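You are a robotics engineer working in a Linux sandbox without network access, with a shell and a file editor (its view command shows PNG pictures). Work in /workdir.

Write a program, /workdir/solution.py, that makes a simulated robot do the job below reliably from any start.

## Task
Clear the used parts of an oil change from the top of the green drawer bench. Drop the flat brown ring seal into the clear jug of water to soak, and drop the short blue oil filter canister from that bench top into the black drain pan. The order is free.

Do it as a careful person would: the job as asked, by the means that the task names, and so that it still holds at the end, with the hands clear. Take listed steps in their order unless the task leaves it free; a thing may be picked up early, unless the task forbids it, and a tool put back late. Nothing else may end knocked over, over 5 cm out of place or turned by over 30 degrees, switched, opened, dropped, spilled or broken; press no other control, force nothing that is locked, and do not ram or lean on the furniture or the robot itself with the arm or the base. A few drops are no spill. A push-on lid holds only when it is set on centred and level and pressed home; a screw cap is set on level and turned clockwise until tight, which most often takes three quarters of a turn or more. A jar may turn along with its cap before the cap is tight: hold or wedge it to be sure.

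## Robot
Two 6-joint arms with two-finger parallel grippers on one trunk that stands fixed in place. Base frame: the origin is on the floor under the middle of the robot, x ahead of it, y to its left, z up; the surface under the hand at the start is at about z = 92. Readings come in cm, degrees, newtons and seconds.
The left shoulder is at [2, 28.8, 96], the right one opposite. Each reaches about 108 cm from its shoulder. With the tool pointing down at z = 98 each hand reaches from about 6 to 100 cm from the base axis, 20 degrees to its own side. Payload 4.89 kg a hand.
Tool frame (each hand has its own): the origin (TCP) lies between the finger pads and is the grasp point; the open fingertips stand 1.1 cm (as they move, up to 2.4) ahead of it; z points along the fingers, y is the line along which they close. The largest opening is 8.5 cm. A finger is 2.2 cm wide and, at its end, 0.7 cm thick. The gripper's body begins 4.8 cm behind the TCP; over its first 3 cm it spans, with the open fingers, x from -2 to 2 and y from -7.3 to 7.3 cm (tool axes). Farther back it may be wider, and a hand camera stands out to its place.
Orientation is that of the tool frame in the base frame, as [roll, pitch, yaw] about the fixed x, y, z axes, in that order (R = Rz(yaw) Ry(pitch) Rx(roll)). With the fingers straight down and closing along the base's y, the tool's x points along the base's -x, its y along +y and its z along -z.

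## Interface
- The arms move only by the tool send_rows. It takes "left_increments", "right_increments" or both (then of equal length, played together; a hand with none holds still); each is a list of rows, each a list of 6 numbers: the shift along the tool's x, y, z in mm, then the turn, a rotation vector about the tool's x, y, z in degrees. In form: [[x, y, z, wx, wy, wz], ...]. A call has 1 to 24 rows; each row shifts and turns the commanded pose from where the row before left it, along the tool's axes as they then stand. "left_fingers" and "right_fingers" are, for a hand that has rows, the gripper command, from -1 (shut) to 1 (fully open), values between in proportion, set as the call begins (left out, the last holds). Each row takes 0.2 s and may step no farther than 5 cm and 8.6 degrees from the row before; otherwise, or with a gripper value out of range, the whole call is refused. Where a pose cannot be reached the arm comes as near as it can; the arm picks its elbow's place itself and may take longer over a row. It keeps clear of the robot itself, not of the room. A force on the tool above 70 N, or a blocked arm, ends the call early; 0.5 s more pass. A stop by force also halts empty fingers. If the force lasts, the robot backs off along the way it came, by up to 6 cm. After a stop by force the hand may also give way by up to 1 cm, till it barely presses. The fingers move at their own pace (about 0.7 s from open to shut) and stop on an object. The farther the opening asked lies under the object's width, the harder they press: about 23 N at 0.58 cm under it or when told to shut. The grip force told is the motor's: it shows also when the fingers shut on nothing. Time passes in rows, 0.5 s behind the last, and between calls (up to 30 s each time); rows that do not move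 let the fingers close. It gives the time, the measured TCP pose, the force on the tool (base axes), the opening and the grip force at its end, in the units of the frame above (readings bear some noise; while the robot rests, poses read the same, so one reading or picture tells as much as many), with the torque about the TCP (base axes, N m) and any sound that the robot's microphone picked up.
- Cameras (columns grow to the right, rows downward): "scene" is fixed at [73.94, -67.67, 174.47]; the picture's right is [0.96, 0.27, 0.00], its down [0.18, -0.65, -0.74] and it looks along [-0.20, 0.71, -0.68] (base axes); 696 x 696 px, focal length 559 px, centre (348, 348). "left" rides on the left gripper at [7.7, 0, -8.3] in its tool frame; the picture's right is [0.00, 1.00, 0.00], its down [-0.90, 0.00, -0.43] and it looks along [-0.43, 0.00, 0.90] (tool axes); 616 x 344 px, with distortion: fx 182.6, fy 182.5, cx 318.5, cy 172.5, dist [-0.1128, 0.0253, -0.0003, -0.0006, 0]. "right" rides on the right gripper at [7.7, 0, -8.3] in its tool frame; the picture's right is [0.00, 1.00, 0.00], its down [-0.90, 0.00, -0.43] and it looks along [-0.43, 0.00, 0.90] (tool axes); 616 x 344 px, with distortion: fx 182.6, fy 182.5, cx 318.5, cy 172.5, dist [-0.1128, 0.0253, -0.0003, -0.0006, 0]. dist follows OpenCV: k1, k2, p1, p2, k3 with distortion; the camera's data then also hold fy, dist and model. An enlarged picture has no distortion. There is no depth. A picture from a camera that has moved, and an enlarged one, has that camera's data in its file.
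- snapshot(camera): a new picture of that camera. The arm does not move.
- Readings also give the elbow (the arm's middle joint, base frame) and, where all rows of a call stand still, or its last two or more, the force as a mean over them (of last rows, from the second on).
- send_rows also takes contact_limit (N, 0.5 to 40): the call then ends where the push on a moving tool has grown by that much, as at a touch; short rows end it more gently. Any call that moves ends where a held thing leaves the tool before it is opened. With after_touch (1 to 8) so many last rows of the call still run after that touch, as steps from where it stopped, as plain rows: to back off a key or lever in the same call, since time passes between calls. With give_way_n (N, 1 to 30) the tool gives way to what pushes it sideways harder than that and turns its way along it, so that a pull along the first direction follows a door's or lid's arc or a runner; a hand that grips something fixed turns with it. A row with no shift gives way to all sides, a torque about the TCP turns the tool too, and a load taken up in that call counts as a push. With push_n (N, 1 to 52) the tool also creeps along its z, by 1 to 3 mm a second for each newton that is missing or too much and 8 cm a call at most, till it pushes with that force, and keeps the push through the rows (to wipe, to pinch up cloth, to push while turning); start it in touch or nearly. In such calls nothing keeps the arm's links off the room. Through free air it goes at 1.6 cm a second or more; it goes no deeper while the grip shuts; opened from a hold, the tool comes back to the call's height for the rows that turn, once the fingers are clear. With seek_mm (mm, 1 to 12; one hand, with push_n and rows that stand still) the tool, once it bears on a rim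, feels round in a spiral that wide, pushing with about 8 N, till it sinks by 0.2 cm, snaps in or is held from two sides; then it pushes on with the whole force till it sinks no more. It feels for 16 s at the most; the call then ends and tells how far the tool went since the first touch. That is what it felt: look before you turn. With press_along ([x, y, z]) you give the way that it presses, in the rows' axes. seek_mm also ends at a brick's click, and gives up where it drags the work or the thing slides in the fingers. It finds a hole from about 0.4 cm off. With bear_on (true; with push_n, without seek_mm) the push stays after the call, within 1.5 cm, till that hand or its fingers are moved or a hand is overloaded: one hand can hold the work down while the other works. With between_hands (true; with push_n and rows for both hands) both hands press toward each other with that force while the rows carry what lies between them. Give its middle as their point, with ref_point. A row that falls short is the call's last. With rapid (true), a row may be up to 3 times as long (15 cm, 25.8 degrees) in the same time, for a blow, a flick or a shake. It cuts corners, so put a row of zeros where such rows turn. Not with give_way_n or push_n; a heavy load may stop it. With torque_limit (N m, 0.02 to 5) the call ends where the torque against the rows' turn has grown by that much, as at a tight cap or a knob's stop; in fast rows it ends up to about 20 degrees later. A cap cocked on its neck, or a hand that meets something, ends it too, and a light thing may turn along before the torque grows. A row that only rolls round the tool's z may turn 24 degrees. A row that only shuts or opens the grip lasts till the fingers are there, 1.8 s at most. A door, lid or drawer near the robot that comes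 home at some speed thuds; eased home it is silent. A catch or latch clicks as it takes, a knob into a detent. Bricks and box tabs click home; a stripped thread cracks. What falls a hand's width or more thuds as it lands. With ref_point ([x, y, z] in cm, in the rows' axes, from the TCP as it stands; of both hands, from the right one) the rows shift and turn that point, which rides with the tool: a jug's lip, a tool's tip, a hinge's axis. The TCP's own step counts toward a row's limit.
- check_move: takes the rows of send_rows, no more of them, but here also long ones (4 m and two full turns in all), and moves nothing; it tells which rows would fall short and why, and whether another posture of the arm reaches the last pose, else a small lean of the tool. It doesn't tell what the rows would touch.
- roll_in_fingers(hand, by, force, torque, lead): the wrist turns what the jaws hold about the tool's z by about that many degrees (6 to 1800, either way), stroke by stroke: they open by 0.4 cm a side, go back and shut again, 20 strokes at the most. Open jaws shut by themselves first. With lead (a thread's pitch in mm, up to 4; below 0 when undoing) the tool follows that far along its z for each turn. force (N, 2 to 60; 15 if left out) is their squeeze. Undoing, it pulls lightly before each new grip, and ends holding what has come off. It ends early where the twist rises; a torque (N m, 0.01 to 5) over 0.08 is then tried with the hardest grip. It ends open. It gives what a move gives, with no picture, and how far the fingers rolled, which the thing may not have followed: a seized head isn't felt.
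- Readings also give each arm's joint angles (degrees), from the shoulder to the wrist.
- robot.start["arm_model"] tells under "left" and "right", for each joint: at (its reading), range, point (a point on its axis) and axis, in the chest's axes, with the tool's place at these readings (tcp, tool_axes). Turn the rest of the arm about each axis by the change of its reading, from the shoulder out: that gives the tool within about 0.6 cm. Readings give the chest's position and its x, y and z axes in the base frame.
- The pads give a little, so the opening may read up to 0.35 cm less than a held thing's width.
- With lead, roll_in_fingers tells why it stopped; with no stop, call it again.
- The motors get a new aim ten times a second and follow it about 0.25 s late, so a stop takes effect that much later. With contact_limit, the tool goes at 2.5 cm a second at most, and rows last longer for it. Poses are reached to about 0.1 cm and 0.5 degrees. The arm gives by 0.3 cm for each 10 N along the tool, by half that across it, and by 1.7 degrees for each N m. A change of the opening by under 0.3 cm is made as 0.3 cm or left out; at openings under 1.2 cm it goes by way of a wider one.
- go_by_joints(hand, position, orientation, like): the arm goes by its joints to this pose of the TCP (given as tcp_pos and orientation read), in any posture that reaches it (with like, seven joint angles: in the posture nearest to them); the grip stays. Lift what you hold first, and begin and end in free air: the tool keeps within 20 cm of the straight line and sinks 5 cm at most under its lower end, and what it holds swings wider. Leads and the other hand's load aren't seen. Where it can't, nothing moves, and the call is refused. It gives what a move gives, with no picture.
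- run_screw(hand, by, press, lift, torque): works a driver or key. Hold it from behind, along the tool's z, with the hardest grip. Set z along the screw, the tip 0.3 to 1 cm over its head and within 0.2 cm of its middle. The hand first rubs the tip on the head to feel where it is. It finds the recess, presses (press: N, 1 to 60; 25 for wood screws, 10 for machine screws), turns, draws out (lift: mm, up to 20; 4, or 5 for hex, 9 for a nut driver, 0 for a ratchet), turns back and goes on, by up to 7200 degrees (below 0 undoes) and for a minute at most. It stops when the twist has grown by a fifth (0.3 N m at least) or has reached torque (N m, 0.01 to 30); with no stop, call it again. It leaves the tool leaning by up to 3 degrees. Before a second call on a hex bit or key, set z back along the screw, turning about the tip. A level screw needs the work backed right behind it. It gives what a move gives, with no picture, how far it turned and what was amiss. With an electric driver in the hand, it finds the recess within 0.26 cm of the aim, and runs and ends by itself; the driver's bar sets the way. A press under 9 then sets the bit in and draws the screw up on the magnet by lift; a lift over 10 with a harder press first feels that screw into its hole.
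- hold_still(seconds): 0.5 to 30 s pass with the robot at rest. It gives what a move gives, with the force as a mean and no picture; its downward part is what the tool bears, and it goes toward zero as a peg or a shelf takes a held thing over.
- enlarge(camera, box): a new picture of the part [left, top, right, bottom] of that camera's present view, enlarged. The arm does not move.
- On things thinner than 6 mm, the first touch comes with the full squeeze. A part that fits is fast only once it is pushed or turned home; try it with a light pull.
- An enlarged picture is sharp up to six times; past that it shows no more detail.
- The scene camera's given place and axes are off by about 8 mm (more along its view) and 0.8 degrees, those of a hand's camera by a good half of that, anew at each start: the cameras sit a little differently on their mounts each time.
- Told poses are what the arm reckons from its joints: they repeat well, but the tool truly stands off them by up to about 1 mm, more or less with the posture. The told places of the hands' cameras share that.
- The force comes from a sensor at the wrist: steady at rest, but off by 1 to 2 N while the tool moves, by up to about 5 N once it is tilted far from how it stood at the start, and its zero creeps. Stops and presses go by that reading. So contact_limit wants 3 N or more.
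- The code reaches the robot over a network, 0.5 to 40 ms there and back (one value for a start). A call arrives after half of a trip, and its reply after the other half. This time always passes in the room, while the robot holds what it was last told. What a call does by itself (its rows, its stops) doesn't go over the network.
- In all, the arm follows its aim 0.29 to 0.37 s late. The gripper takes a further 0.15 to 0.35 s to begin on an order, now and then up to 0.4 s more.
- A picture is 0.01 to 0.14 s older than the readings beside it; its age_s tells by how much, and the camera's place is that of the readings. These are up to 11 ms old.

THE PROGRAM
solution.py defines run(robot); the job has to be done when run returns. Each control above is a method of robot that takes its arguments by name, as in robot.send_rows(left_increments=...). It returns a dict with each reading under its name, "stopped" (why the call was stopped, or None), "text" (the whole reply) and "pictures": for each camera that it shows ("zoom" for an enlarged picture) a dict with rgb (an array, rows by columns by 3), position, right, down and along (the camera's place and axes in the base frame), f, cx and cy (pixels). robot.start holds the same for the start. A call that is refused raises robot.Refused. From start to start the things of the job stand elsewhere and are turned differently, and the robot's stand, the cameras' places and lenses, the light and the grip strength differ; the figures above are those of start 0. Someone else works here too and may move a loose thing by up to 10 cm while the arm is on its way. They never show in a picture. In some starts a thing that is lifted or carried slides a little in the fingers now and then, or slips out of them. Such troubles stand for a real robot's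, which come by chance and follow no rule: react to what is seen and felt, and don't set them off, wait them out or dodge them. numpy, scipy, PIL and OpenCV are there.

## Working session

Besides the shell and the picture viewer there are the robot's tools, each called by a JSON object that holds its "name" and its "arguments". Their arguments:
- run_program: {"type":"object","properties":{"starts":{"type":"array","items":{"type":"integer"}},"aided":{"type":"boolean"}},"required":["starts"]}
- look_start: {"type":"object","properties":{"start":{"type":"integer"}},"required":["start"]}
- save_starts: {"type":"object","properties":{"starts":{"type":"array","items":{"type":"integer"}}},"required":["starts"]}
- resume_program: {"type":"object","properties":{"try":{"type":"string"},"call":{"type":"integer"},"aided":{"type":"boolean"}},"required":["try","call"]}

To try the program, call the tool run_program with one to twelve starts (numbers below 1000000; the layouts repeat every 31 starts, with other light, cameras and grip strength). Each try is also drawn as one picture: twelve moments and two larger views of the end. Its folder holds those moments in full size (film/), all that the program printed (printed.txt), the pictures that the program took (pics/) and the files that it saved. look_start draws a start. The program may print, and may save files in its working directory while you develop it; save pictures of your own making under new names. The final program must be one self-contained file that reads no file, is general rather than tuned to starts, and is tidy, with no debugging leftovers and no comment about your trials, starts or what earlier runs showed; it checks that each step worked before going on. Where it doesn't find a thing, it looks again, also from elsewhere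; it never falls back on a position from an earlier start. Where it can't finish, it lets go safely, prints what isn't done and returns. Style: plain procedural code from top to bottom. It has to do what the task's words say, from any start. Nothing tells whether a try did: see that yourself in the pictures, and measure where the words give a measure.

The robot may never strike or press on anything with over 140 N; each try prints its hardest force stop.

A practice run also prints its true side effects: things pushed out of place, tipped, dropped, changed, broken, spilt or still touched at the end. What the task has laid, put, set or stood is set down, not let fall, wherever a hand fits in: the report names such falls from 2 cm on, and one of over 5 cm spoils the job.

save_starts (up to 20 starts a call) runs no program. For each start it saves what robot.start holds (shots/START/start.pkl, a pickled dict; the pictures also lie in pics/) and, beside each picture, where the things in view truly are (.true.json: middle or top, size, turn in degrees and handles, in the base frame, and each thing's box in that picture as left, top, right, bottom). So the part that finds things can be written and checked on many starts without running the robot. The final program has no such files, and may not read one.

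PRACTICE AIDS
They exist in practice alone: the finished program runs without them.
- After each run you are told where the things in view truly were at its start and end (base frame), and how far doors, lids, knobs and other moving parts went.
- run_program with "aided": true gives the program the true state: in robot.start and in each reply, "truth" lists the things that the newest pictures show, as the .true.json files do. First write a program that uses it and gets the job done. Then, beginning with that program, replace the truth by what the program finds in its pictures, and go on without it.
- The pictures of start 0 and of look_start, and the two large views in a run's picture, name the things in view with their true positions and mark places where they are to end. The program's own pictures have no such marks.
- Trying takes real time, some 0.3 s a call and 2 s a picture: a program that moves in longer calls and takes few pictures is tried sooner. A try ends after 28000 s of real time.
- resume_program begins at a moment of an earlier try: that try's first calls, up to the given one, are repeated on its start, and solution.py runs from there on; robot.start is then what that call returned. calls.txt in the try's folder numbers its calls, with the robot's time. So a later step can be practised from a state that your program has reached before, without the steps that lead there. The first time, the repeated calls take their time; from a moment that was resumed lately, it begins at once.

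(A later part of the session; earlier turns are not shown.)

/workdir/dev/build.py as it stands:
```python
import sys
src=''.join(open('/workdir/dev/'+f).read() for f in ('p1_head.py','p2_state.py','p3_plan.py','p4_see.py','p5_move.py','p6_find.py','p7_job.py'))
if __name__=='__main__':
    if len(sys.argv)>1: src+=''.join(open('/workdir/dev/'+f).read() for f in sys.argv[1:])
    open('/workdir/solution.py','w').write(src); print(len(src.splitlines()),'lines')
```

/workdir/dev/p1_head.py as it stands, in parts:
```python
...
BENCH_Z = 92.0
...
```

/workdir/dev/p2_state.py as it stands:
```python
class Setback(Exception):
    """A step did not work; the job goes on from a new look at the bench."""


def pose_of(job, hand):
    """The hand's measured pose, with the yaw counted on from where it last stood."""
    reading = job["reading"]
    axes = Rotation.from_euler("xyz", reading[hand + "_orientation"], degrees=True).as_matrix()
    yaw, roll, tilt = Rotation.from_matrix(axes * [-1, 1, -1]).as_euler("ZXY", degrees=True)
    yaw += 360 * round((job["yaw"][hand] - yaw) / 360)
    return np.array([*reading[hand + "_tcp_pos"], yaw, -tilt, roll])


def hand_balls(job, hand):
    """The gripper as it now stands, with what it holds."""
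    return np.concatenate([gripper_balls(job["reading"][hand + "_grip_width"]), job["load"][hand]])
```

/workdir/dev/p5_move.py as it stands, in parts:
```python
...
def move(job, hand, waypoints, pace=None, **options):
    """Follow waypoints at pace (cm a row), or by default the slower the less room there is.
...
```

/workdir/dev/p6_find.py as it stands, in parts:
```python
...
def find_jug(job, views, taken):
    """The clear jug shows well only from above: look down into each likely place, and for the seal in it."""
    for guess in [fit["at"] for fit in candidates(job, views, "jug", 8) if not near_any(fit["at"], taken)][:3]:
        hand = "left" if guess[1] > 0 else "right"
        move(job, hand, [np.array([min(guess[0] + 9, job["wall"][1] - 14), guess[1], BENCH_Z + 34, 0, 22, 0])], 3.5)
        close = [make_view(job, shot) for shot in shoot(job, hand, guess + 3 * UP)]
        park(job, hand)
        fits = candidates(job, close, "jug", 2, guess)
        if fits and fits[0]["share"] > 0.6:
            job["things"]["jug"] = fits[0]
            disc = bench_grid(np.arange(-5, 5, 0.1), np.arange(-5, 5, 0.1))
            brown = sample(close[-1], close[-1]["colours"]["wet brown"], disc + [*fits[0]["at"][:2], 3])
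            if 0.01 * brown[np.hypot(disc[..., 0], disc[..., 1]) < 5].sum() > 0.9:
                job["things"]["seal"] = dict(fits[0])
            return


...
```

```bash
cd /workdir/dev; cat tail_log.py tail_hard.py t_show.py t_plan.py common.py; ls /workdir /workdir/runs
```

```text
# ---- development logging
import pickle as _pk, time as _time
np.set_printoptions(precision=2, suppress=True, linewidth=200)
_LOG = []
_out = open("dev.txt", "w")
import builtins as _b
def print(*a):
    _b.print(*a, file=_out, flush=True)
    if str(a[0]).startswith(("Setback", "Done", "Not done")): _b.print(*[str(x)[:70] for x in a])
def _wrap(name):
    def deco(after):
        f = globals()[name]
        def g(*a, **k):
            try:
                r = f(*a, **k)
            except Setback as e:
                after(e, *a, **k); raise
            after(r, *a, **k); return r
        globals()[name] = g
    return deco
def _fit(f): return "%s lie %s s%.2f q%.2f" % (f["at"][:2], f["lie"], f.get("score", 0), f.get("share", 0))
_truth = {}
@_wrap("shoot")
def _(r, job, camera, aim=None):
    _LOG.append(dict(shots=r, time=job["reading"]["time"], things={k: dict(v) for k, v in job["things"].items()}, err=dict(job["camera error"])))
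@_wrap("survey")
def _(r, job, number):
    if r: return
    print("SURVEY", len(_LOG), "t=%.0f" % job["reading"]["time"], "wall %.1f" % job["wall"][1], {h: v.round(2).tolist() for h, v in job["camera error"].items()})
    for n, f in job["things"].items(): print("   ", n, _fit(f))
    print("    clutter", [(n[:3], *f["at"][:2].round(1).tolist(), round(float(f["score"]), 2)) for n, f in job["clutter"]])
@_wrap("look_again")
def _(r, job, hand, name, *a, **k):
    print("LOOK", len(_LOG), hand, name, r if r is None else "moved %.2f %s" % (apart(r["at"], job["things"][name]["at"]), _fit(r)))
@_wrap("choose_grasp")
def _(r, job, name):
    if not isinstance(r, Exception):
        b = gripper_balls(APPROACH_OPENING[name])
        print("GRASP", name, r[0], r[2], "standoff", r[1][-1][:3], "gap %.1f" % room_left(job, r[0], np.linspace(r[1][-1], r[2], 6), b, [name])[0].min())
@_wrap("move")
def _(r, job, hand, waypoints, *a, **k):
    R = job["reading"]
    if r or k or job["held"][hand]:
        print("  move t=%.1f" % R["time"], hand, pose_of(job, hand), "off", (pose_of(job, hand) - waypoints[-1])[:3], "w", R[hand + "_grip_width"], "F", R[hand + "_contact_force"], r or "")
@_wrap("set_fingers")
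def _(r, job, hand, opening):
    print("  fingers", hand, opening, "->", r, "force", job["reading"][hand + "_grip_force"], job["reading"][hand + "_contact_force"])
_send = send
def send(job, hand, rows, opening=None, **options):
    r = _send(job, hand, rows, opening, **options)
    for line in job["reading"]["text"].splitlines():
        if "sound" in line.lower() or "heard" in line.lower(): print("  SOUND t=%.1f" % job["reading"]["time"], line)
    return r
_run = run
def run(robot):
    try:
        _run(robot)
    finally:
        _pk.dump(_LOG, open("log.pkl", "wb"))

_grip_table = grip_table
_hard = {"tilt": 20, "laid": False}
def grip_table(name, fit):
    table, spread = _grip_table(name, fit)
    if name == "seal":
        table = table[np.abs(table[:, 2]) == _hard["tilt"]]
    return table, spread
_leave = leave
def leave(job, hand, grasp, aside=False):
    if job["held"][hand] == "filter" and not _hard["laid"]:
        _hard["laid"] = True
        _hard["tilt"] = (10, 20, 30, 40)[int(abs(job["robot"].start["left_tcp_pos"][0]) * 100) % 4]
        p = pose_of(job, hand)
        go(job, hand, [raised(p, 3)]); go(job, hand, [raised(p, 2) + [0, 0, 0, 0, -55, 0]])
        set_fingers(job, hand, OPEN); forget_load(job, hand); rise(job, hand)
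        raise Setback("laid the filter down for the test")
    return _leave(job, hand, grasp, aside)
from common import *
import sys
ims=[]
for a in sys.argv[2:]:
    run,idx=a.split(':'); L=pickle.load(open(f'/workdir/runs/{run}/log.pkl','rb'))
    for k in idx.split(','):
        k,_,j=k.partition('.')
        for s in (L[int(k)]['shots'] if not j else [L[int(k)]['shots'][int(j)]]):
            im=s['rgb'].copy()
            if im.shape[0]>400: im=cv2.resize(im,(346,346),interpolation=cv2.INTER_AREA)
            cv2.putText(im,f"{run} {k} {s['camera']}",(4,14),0,0.45,(255,0,255),1); ims.append(im)
sheet(ims,int(sys.argv[1]),'/workdir/dev/a.png')
import pickle,time,sys,build
exec(build.src)
Ws=pickle.load(open('worlds.pkl','rb'))
def mkjob(W):
    F=lambda p:{'at':np.r_[p,92.],'lie':None}
    rd={}
    for h in HANDS: rd.update({h+'_tcp_pos':[30,60*SIDE[h],132],h+'_orientation':[180,0,180],h+'_grip_width':8.5})
    return dict(reading=rd,base={'left':np.array([6,42,96.]),'right':np.array([6,-42,96.])},yaw={'left':0,'right':0},load={h:np.zeros((0,4)) for h in HANDS},held=dict.fromkeys(HANDS),
      wall=(np.array([1.,0]),W['back']),bench=np.array([[W['back'],-60],[W['back'],63],[W['back']-70,63],[W['back']-70,-60]],np.float32),
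      things={n:F(W[n]) for n in ('filter','seal','pan','jug')},
      clutter=[('bottle',F(W['bottle'])),('capped can',F(W['wcan'])),('green can',F(W['gcan'])),('white canister',F(W['wfilter']))]+[('piston',F(p)) for p in W['pistons']])
def report(job,name):
    t=time.process_time()
    try: hand,path,g=choose_grasp(job,name)
    except Setback as e: return str(e)
    t=time.process_time()-t
    B=gripper_balls(APPROACH_OPENING[name]); load=load_balls(job,name,g)
    c,ab,pl=choose_release(job,hand,name,g,load)
    g1,s1=room_left(job,hand,dense(path,1),B); g2,s2=room_left(job,hand,np.linspace(path[-1],g,8),B,[name])
    if c>UNFIT: return '%s relay'%hand
    p2,g3,_=plan_path(job,hand,choose_lift(job,hand,name,g,np.r_[B,load]),ab,np.r_[B,load],[name])
    return '%s h%.1f yaw%4d tilt%3d | gaps %.1f %.1f %.1f sl %.1f | rel c%4.1f yaw%4d fall %.1f maxz %2.0f t%.1f'%(hand[0],g[2]-92,g[3],g[4],g1.min(),g2.min(),g3,s2.min(),c,pl[3],pl[2]-g[2],p2[:,2].max()-g[2],t)
if __name__=='__main__':
  for i in range(int(sys.argv[1]),31,2):
    job=mkjob(Ws[i]); a=report(job,'filter'); job['things']['filter']['at']=job['things']['pan']['at']
    print('%2d'%i,a,'||',report(job,'seal')[:48],flush=True)
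import pickle, json, numpy as np, cv2
def load(i):
    s=pickle.load(open(f'/workdir/shots/{i}/start.pkl','rb'))
    T={}
    for c in ('scene','left','right'):
        for t in json.load(open(f'/workdir/shots/{i}/pics/000_{c}.true.json'))['things']:
            T.setdefault(t['name'],dict(t,boxes={}))['boxes'][c]=t.get('box')
    return s,T
def sheet(ims,cols,path):
    h=max(i.shape[0] for i in ims); w=max(i.shape[1] for i in ims)
    rows=(len(ims)+cols-1)//cols
    S=np.zeros((rows*h,cols*w,3),np.uint8)
    for k,i in enumerate(ims):
        if i.ndim==2: i=np.dstack([i]*3)
        S[k//cols*h:k//cols*h+i.shape[0],k%cols*w:k%cols*w+i.shape[1]]=i
    cv2.imwrite(path,S[...,::-1])
def rd(p): return cv2.imread(p)[...,::-1].copy()
def pic(path):
    d=json.load(open(path+'.json'))
    d={k:(np.array(v) if isinstance(v,list) else v) for k,v in d.items()}
    d['rgb']=rd(path+'.png'); return d
import glob
def data(i):
    return pickle.load(open(glob.glob(f'/workdir/runs/00[567]_start{i}/data.pkl')[0],'rb'))
def alltruth(D):
    out={}
    for t in D['start']['truth']+[t for s in D['shots'] for t in s[4]]:
        out[(t['name'],t['yaw'] if 'piston' in t['name'] else 0)]=t
    return out
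/workdir:
dev
pics
runs
shots
solution.py
start0

/workdir/runs:
003_start0
004_start0
005_start0
005_start1
005_start10
005_start11
005_start2
005_start3
005_start4
005_start5
005_start6
005_start7
005_start8
005_start9
006_start12
006_start13
006_start14
006_start15
006_start16
006_start17
006_start18
006_start19
006_start20
006_start21
006_start22
006_start23
007_start24
007_start25
007_start26
007_start27
007_start28
007_start29
007_start30
008_start0
008_start3
009_start1
009_start19
009_start2
009_start23
009_start24
009_start4
010_start13
010_start18
010_start3
010_start44
010_start6
010_start8
```

```bash
cd /workdir/dev; head -30 ../runs/010_start3/dev.txt; OMP_NUM_THREADS=1 python3 t_show.py 3 010_start3:7,8,9 010_start6:7 
```

```text
SURVEY 8 t=50 wall 102.8 {'left': [0.48, -0.25, -0.17], 'right': [0.17, 0.06, -0.02]}
    filter [62.98 -1.51] lie None s5.19 q1.00
    pan [ 54.39 -29.64] lie None s1.23 q0.93
    seal [62.3  14.54] lie None s4.47 q1.00
    clutter [('bot', 85.8, -43.8, 2.76), ('cap', 85.5, 35.2, 1.82), ('whi', 86.2, -33.3, 2.7), ('pis', 86.8, -22.4, 3.86), ('pis', 86.9, -10.1, 2.72), ('pis', 86.7, 23.0, 2.24), ('pis', 86.0, 44.3, 1.93), ('gre', 85.9, 12.2, 1.11)]
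Setback: the jug is not in sight
SURVEY 16 t=90 wall 102.8 {'left': [0.48, -0.25, -0.17], 'right': [0.17, 0.08, 0.0]}
    filter [63.02 -1.51] lie None s5.37 q1.00
    pan [ 54.42 -29.94] lie None s1.07 q0.77
    seal [62.3 14.6] lie None s4.12 q1.00
    clutter [('bot', 85.9, -43.8, 1.9), ('cap', 85.6, 35.2, 1.17), ('whi', 86.2, -33.4, 2.38), ('pis', 86.9, -22.4, 3.17), ('pis', 86.9, -10.1, 2.67), ('pis', 85.9, 44.3, 2.17), ('pis', 86.6, 22.9, 1.8), ('gre', 85.9, 12.2, 1.01)]
Setback: the jug is not in sight
SURVEY 24 t=132 wall 102.8 {'left': [0.51, -0.25, -0.17], 'right': [0.17, 0.06, -0.02]}
    filter [62.99 -1.49] lie None s5.44 q1.00
    pan [ 54.52 -29.54] lie None s1.57 q0.95
    seal [62.33 14.49] lie None s5.23 q1.00
    clutter [('bot', 85.8, -43.9, 2.51), ('cap', 85.7, 35.2, 2.1), ('whi', 86.1, -33.4, 2.74), ('pis', 86.9, -22.4, 3.94), ('pis', 86.9, -10.1, 2.96), ('pis', 86.6, 23.0, 2.24), ('pis', 85.9, 44.2, 1.76), ('gre', 85.9, 12.2, 0.98)]
Setback: the jug is not in sight
SURVEY 32 t=173 wall 102.8 {'left': [0.51, -0.25, -0.17], 'right': [0.17, 0.06, -0.02]}
    filter [63.01 -1.48] lie None s5.35 q1.00
    pan [ 54.45 -29.71] lie None s1.45 q0.89
    seal [62.33 14.54] lie None s4.93 q1.00
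    clutter [('bot', 85.9, -43.9, 2.02), ('cap', 85.6, 35.1, 1.32), ('whi', 86.1, -33.3, 2.53), ('pis', 86.9, -22.4, 3.45), ('pis', 86.9, -10.1, 2.85), ('pis', 85.8, 44.2, 2.01), ('pis', 86.6, 23.1, 1.98), ('gre', 85.9, 12.1, 0.97)]
Setback: the jug is not in sight
SURVEY 40 t=213 wall 102.8 {'left': [0.51, -0.25, -0.17], 'right': [0.17, 0.06, -0.02]}
    filter [63.   -1.49] lie None s4.28 q1.00
    pan [ 54.26 -29.95] lie None s1.04 q0.83
    seal [62.35 14.57] lie None s3.90 q1.00
    clutter [('bot', 85.7, -43.8, 2.25), ('cap', 85.6, 35.2, 1.55), ('whi', 86.2, -33.4, 2.38), ('pis', 86.8, -22.5, 3.1), ('pis', 86.9, -10.2, 2.39), ('pis', 86.1, 44.4, 1.98), ('pis', 86.7, 22.9, 1.68), ('gre', 85.9, 12.2, 1.09)]
Setback: the jug is not in sight
```

View /workdir/dev/a.png

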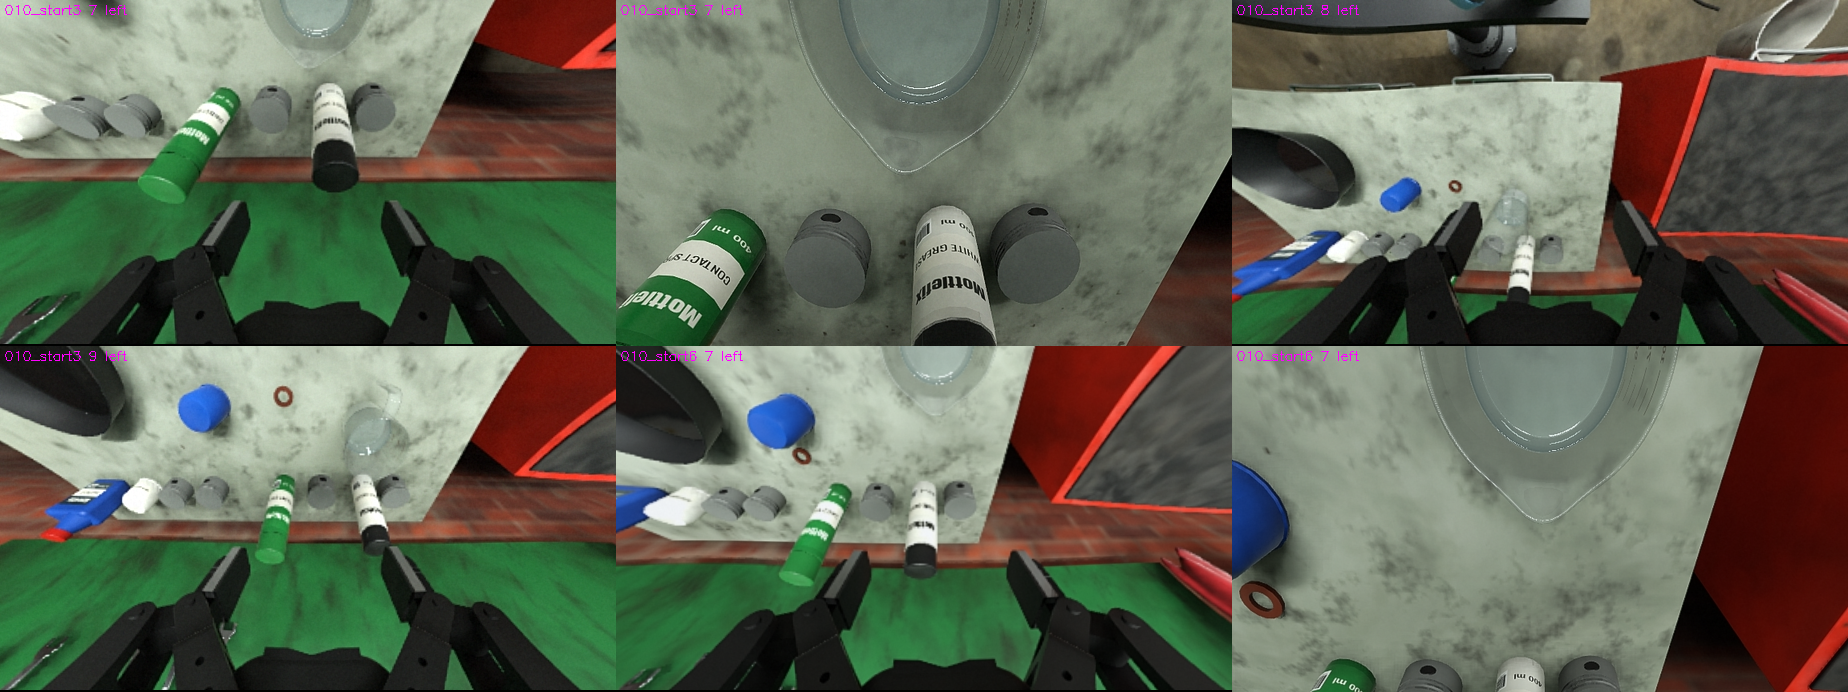

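```bash
cd /workdir/dev; python3 - <<'E'
s=open('p6_find.py').read()
s=s.replace('''        hand = "left" if guess[1] > 0 else "right"
        move(job, hand, [np.array([min(guess[0] + 9, job["wall"][1] - 14), guess[1], BENCH_Z + 34, 0, 22, 0])], 3.5)
''','''        hand = "left" if guess[1] > -10 else "right"
        move(job, hand, [np.array([min(guess[0] + 2, 72), guess[1], BENCH_Z + 36, 0, 0, 0])], 3.5)
''')
open('p6_find.py','w').write(s)
E
python3 build.py tail_log.py tail_hard.py
```

```text
974 lines
```

{"name": "run_program", "arguments": {"starts": [3,6,8,13,18,44]}}

```text
start 3: the program ran to its end; ended at 314 s after 151 calls; force stops 0; side effects: none; picture: runs/011_start3/film.png
truly, at the start (base frame, cm): shaft seal middle [62.3, 14.5, 92.3], turned -2.0 degrees; top-up jug middle [66.6, 32.8, 99.2], turned 171.0 degrees; spin-on oil filter middle [63.0, -1.5, 96.7], turned 17.0 degrees; drain pan middle [54.2, -29.5, 95.8], turned -3.0 degrees; white grease can middle [85.6, 35.1, 103.7], turned -83.0 degrees
truly, at the end (base frame, cm): top-up jug middle [66.6, 32.8, 99.2], turned 171.0 degrees; spin-on oil filter middle [54.4, -29.6, 96.1], turned 88.0 degrees; drain pan middle [54.2, -29.5, 95.8], turned -3.0 degrees
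Setback: laid the filter down for the test
Done: the filter is in the pan.
Done: the seal is in the jug.

start 6: the program ran to its end; ended at 303 s after 146 calls; force stops 0; side effects: aerosol tipped; aerosol was pushed out of place; picture: runs/011_start6/film.png
truly, at the start (base frame, cm): shaft seal middle [62.8, 14.2, 92.3], turned -37.0 degrees; top-up jug middle [41.9, 45.8, 99.2], turned 178.0 degrees; spin-on oil filter middle [53.6, 17.5, 96.7], turned -7.0 degrees; drain pan middle [47.7, -7.1, 95.8], turned 69.0 degrees
truly, at the end (base frame, cm): top-up jug middle [41.9, 45.8, 99.2], turned 178.0 degrees; spin-on oil filter middle [47.9, -7.1, 96.2], turned -90.0 degrees; drain pan middle [47.7, -7.1, 95.8], turned 69.0 degrees
Setback: laid the filter down for the test
Done: the filter is in the pan.
Done: the seal is in the jug.

start 8: the program ran to its end; ended at 313 s after 147 calls; force stops 0; side effects: none; picture: runs/011_start8/film.png
truly, at the start (base frame, cm): shaft seal middle [33.8, 17.8, 92.3], turned 160.0 degrees; top-up jug middle [58.8, 21.9, 99.2], turned 17.0 degrees; spin-on oil filter middle [58.2, -1.1, 96.7], turned 136.0 degrees; drain pan middle [47.9, -32.9, 95.8], turned -17.0 degrees
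truly, at the end (base frame, cm): top-up jug middle [58.8, 21.9, 99.2], turned 17.0 degrees; spin-on oil filter middle [47.9, -33.4, 96.1], turned 90.0 degrees; drain pan middle [47.9, -32.9, 95.8], turned -17.0 degrees
truly, parts that move: green bench upper left drawer slides from 0 (shut) to 400 (open) mm: 0 at the start, 0 to 0 on the way, 0 at the end; green bench lower left drawer slides from 0 (shut) to 400 (open) mm: 0 at the start, 0 to 0 on the way, 0 at the end
Setback: laid the filter down for the test
Done: the filter is in the pan.
Done: the seal is in the jug.

start 13: the program ran to its end; ended at 393 s after 187 calls; force stops 0; side effects: none; picture: runs/011_start13/film.png
truly, at the start (base frame, cm): shaft seal middle [40.4, 6.6, 92.3], turned -19.0 degrees; top-up jug middle [51.2, 36.9, 99.2], turned -123.0 degrees; spin-on oil filter middle [60.0, 7.9, 96.7], turned -160.0 degrees; drain pan middle [53.2, -15.0, 95.8], turned 75.0 degrees; white grease can middle [73.9, 33.8, 103.7], turned -83.0 degrees; contact spray can middle [74.2, 10.7, 104.7], turned -104.0 degrees; engine piston middle [74.5, 43.0, 95.2], turned -90.0 degrees
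truly, at the end (base frame, cm): top-up jug middle [51.2, 36.9, 99.2], turned -123.0 degrees; spin-on oil filter middle [53.3, -16.5, 96.1], turned 170.0 degrees; drain pan middle [53.2, -15.2, 95.8], turned 75.0 degrees
Setback: laid the filter down for the test
Setback: the filter slipped out of the fingers
Done: the filter is in the pan.
Done: the seal is in the jug.

start 18: the program ran to its end; ended at 466 s after 218 calls; force stops 0; side effects: none; picture: runs/011_start18/film.png
truly, at the start (base frame, cm): shaft seal middle [55.4, 12.5, 92.3], turned -52.0 degrees; top-up jug middle [65.9, 40.3, 99.2], turned -96.0 degrees; spin-on oil filter middle [65.3, 19.2, 96.7], turned 34.0 degrees; drain pan middle [50.9, -16.5, 95.8], turned -179.0 degrees
truly, at the end (base frame, cm): top-up jug middle [65.9, 40.3, 99.2], turned -96.0 degrees; spin-on oil filter middle [51.1, -16.9, 96.2], turned 90.0 degrees; drain pan middle [50.9, -16.5, 95.8], turned -179.0 degrees
Setback: the hand met something on its way onto the filter
Setback: the jug is not in sight
Setback: laid the filter down for the test
Setback: the seal is not in sight
Setback: the seal is not in sight
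Done: the filter is in the pan.
Done: the seal is in the jug.

start 44: the program ran to its end; ended at 432 s after 209 calls; force stops 0; side effects: none; picture: runs/011_start44/film.png
truly, at the start (base frame, cm): shaft seal middle [40.4, 6.6, 92.3], turned -19.0 degrees; top-up jug middle [51.2, 36.9, 99.2], turned -123.0 degrees; spin-on oil filter middle [60.0, 7.9, 96.7], turned -160.0 degrees; drain pan middle [53.2, -15.0, 95.8], turned 75.0 degrees
truly, at the end (base frame, cm): top-up jug middle [51.2, 36.9, 99.2], turned -123.0 degrees; spin-on oil filter middle [53.1, -15.3, 96.2], turned -70.0 degrees; drain pan middle [53.2, -15.0, 95.8], turned 75.0 degrees
Setback: the left hand fell short of its aim
Setback: the left hand has no free way with the filter
Setback: the filter slipped out of the fingers
Setback: the filter is not in sight
Done: the filter is in the pan.
Done: the seal is in the jug.
```

```bash
cd /workdir/runs; cat 011_start6/dev.txt | cut -c1-230
```

```text
SURVEY 8 t=45 wall 98.8 {'left': [0.57, 0.25, -0.62], 'right': [0.31, 0.0, -0.31]}
    filter [53.75 17.5 ] lie None s1.75 q0.99
    pan [48.2  -7.33] lie None s1.22 q0.82
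    seal [63.18 14.15] lie None s4.93 q1.00
    jug [43.74 45.68] lie None s2.00 q1.00
    clutter [('bot', 74.2, -36.0, 1.84), ('cap', 74.2, 42.8, 2.64), ('whi', 74.5, -25.6, 2.65), ('pis', 75.5, -14.6, 3.22), ('pis', 75.4, -2.4, 2.55), ('pis', 75.4, 30.6, 2.48), ('pis', 74.8, 51.9, 1.54), ('gre', 74.1, 20.0, 1.99)
GRASP filter left [53.75 17.5  98.2   0.    0.    0.  ] standoff [ 53.75  17.5  106.7 ] gap 6.0
  fingers left 8.5 -> 8.53 force 0.0 [0.6, 0.1, 0.5]
LOOK 10 left filter moved 0.04 [53.71 17.5 ] lie None s2.08 q1.00
  move t=59.4 left [53.77 17.52 98.2  -0.2   0.1  -0.2 ] off [ 0.06  0.02 -0.  ] w 8.53 F [-0.2, -0.4, 1.0] 
LOOK 12 left filter moved 0.24 [53.47 17.47] lie None s0.24 q0.55
  fingers left 0 -> 7.56 force 27.9 [-0.8, 0.2, 2.0]
  move t=64.3 left [ 53.75  17.5  100.24  -0.2    0.1   -0.3 ] off [-0.02 -0.02  0.04] w 7.56 F [0.6, -0.5, -3.3] 
  move t=66.2 left [ 53.72  17.52 103.19  -0.2    0.1   -0.3 ] off [-0.03  0.02 -0.05] w 7.56 F [0.6, 0.3, -2.8] 
  move t=72.8 left [ 53.76  17.49 102.29  -0.09 -54.9   -0.29] off [ 0.01 -0.01  0.05] w 7.53 F [1.2, 1.5, -1.7] 
  fingers left 8.5 -> 8.53 force 0.0 [1.3, 1.4, 1.0]
Setback: laid the filter down for the test
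SURVEY 20 t=123 wall 98.8 {'left': [0.54, 0.22, -0.59], 'right': [0.31, 0.0, -0.28]}
    filter [57.35 19.53] lie 8 s1.95 q0.90
    pan [48.32 -7.41] lie None s1.22 q0.84
    seal [62.92 14.44] lie None s2.95 q1.00
    jug [43.67 45.75] lie None s1.94 q0.99
    clutter [('bot', 74.2, -36.1, 1.89), ('cap', 74.0, 42.8, 2.75), ('whi', 74.8, -25.6, 2.1), ('pis', 75.5, -14.6, 2.83), ('pis', 75.3, 30.5, 2.62), ('pis', 75.4, -2.4, 2.53), ('pis', 74.9, 52.0, 1.86)]
GRASP seal left [ 63.71  13.71  94.16 -42.46 -40.     0.  ] standoff [ 67.74  10.02 100.67] gap 1.6
  fingers left 6.6 -> 6.6 force 0.0 [1.0, -0.2, 0.5]
LOOK 22 left seal moved 0.25 [62.88 14.19] lie None s1.28 q0.86
  move t=139.9 left [ 63.71  13.41  94.66 -42.46 -40.     0.08] off [ 0.04 -0.05  0.  ] w 6.6 F [1.9, 0.7, 0.6] 
LOOK 24 left seal moved 0.04 [62.86 14.21] lie None s1.95 q0.99
  move t=142.6 left [ 63.71  13.47  94.03 -42.5  -40.     0.  ] off [0.04 0.01 1.37] w 6.6 F [1.8, 1.0, 1.6] stopped in row 10 (left hand): the force on the tool changed by as much as was asked; the commanded pose now lies on the 
  fingers left 0 -> 4.0 force 28.2 [1.4, 1.0, -0.3]
  move t=150.1 left [ 64.87  12.27  96.56 -42.46 -40.     0.08] off [-0.04  0.02 -0.09] w 4.0 F [1.1, 1.1, 0.6] 
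  move t=163.0 left [ 43.66  45.7  112.99 -40.1    0.2   -0.1 ] off [-0.01 -0.05 -0.01] w 4.0 F [0.4, 0.0, 0.8] 
LOOK 26 left jug moved 0.32 [43.36 45.7 ] lie None s1.42 q0.90
  move t=168.3 left [ 43.36  45.69 105.22 -39.7   -0.1    0.  ] off [-0.   -0.01  0.02] w 4.0 F [0.0, 0.2, 0.8] 
LOOK 28 left jug moved 0.57 [43.89 45.5 ] lie None s0.69 q0.70
  fingers left 5.5 -> 5.49 force 0.1 [0.3, 0.0, 0.8]
  fingers left 8.5 -> 8.49 force 0.0 [0.5, 0.1, 0.4]
SURVEY 36 t=218 wall 98.8 {'left': [0.54, 0.22, -0.59], 'right': [0.31, 0.0, -0.28]}
    filter [57.33 19.53] lie 4 s1.64 q0.90
    pan [48.2  -7.39] lie None s1.35 q0.91
    jug [43.66 45.95] lie None s1.76 q0.99
    seal [43.66 45.95] lie None s1.76 q0.99
    clutter [('bot', 74.0, -36.1, 3.02), ('cap', 74.1, 42.8, 2.34), ('whi', 74.6, -25.5, 3.15), ('pis', 75.5, -14.6, 3.48), ('pis', 75.4, 30.7, 2.77), ('pis', 75.4, -2.2, 2.59), ('pis', 74.8, 52.0, 1.16)]
GRASP filter left [57.33 19.53 96.2   4.    0.    0.  ] standoff [ 57.33  19.53 104.7 ] gap 6.1
  fingers left 8.5 -> 8.49 force 0.1 [0.6, -0.8, 0.6]
LOOK 38 left filter moved 0.13 [57.25 19.64] lie 4 s1.59 q0.90
  move t=231.6 left [57.32 19.59 96.21  3.7   0.1   0.  ] off [ 0.07 -0.05  0.01] w 8.49 F [0.5, 0.2, 1.0] 
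LOOK 40 left filter moved 0.43 [56.91 19.38] lie 4 s0.50 q0.62
  fingers left 0 -> 7.44 force 27.8 [-0.7, 0.4, 1.3]
  move t=236.7 left [57.35 19.65 98.21  3.7   0.1   0.  ] off [0.03 0.06 0.  ] w 7.44 F [0.6, 0.4, -2.5] 
  move t=242.2 left [ 48.23  -7.45 107.76   0.     0.3    0.3 ] off [ 0.03 -0.06 -0.05] w 7.44 F [0.0, 0.4, -2.4] 
LOOK 42 left pan moved 0.24 [48.42 -7.29] lie None s0.51 q0.69
  move t=250.0 left [48.29 -7.4  96.61 -0.   -0.1   0.1 ] off [ 0.09 -0.01  0.5 ] w 7.44 F [0.7, -0.2, -1.0] stopped in row 16 (left hand): the force on the tool changed by as much as was asked; the commanded pose now lies on the 
  fingers left 0 -> 7.44 force 26.9 [0.6, -0.2, -1.6]
  fingers left 8.5 -> 8.53 force 0.0 [0.5, 0.0, 0.9]
SURVEY 50 t=302 wall 98.8 {'left': [0.56, 0.25, -0.59], 'right': [0.31, 0.0, -0.28]}
    filter [48.05 -7.09] lie 4 s1.25 q0.88
    pan [48.17 -7.33] lie None s1.01 q0.77
    jug [43.72 45.95] lie None s1.76 q0.98
    seal [43.72 45.95] lie None s1.76 q0.98
    clutter [('bot', 74.2, -36.0, 2.2), ('cap', 74.1, 42.7, 2.55), ('whi', 74.6, -25.6, 2.95), ('pis', 75.5, -14.6, 3.2), ('pis', 75.5, 30.6, 2.6), ('pis', 75.4, -2.4, 2.04), ('pis', 74.8, 51.9, 1.61)]
Done: the filter is in the pan.
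Done: the seal is in the jug.
```

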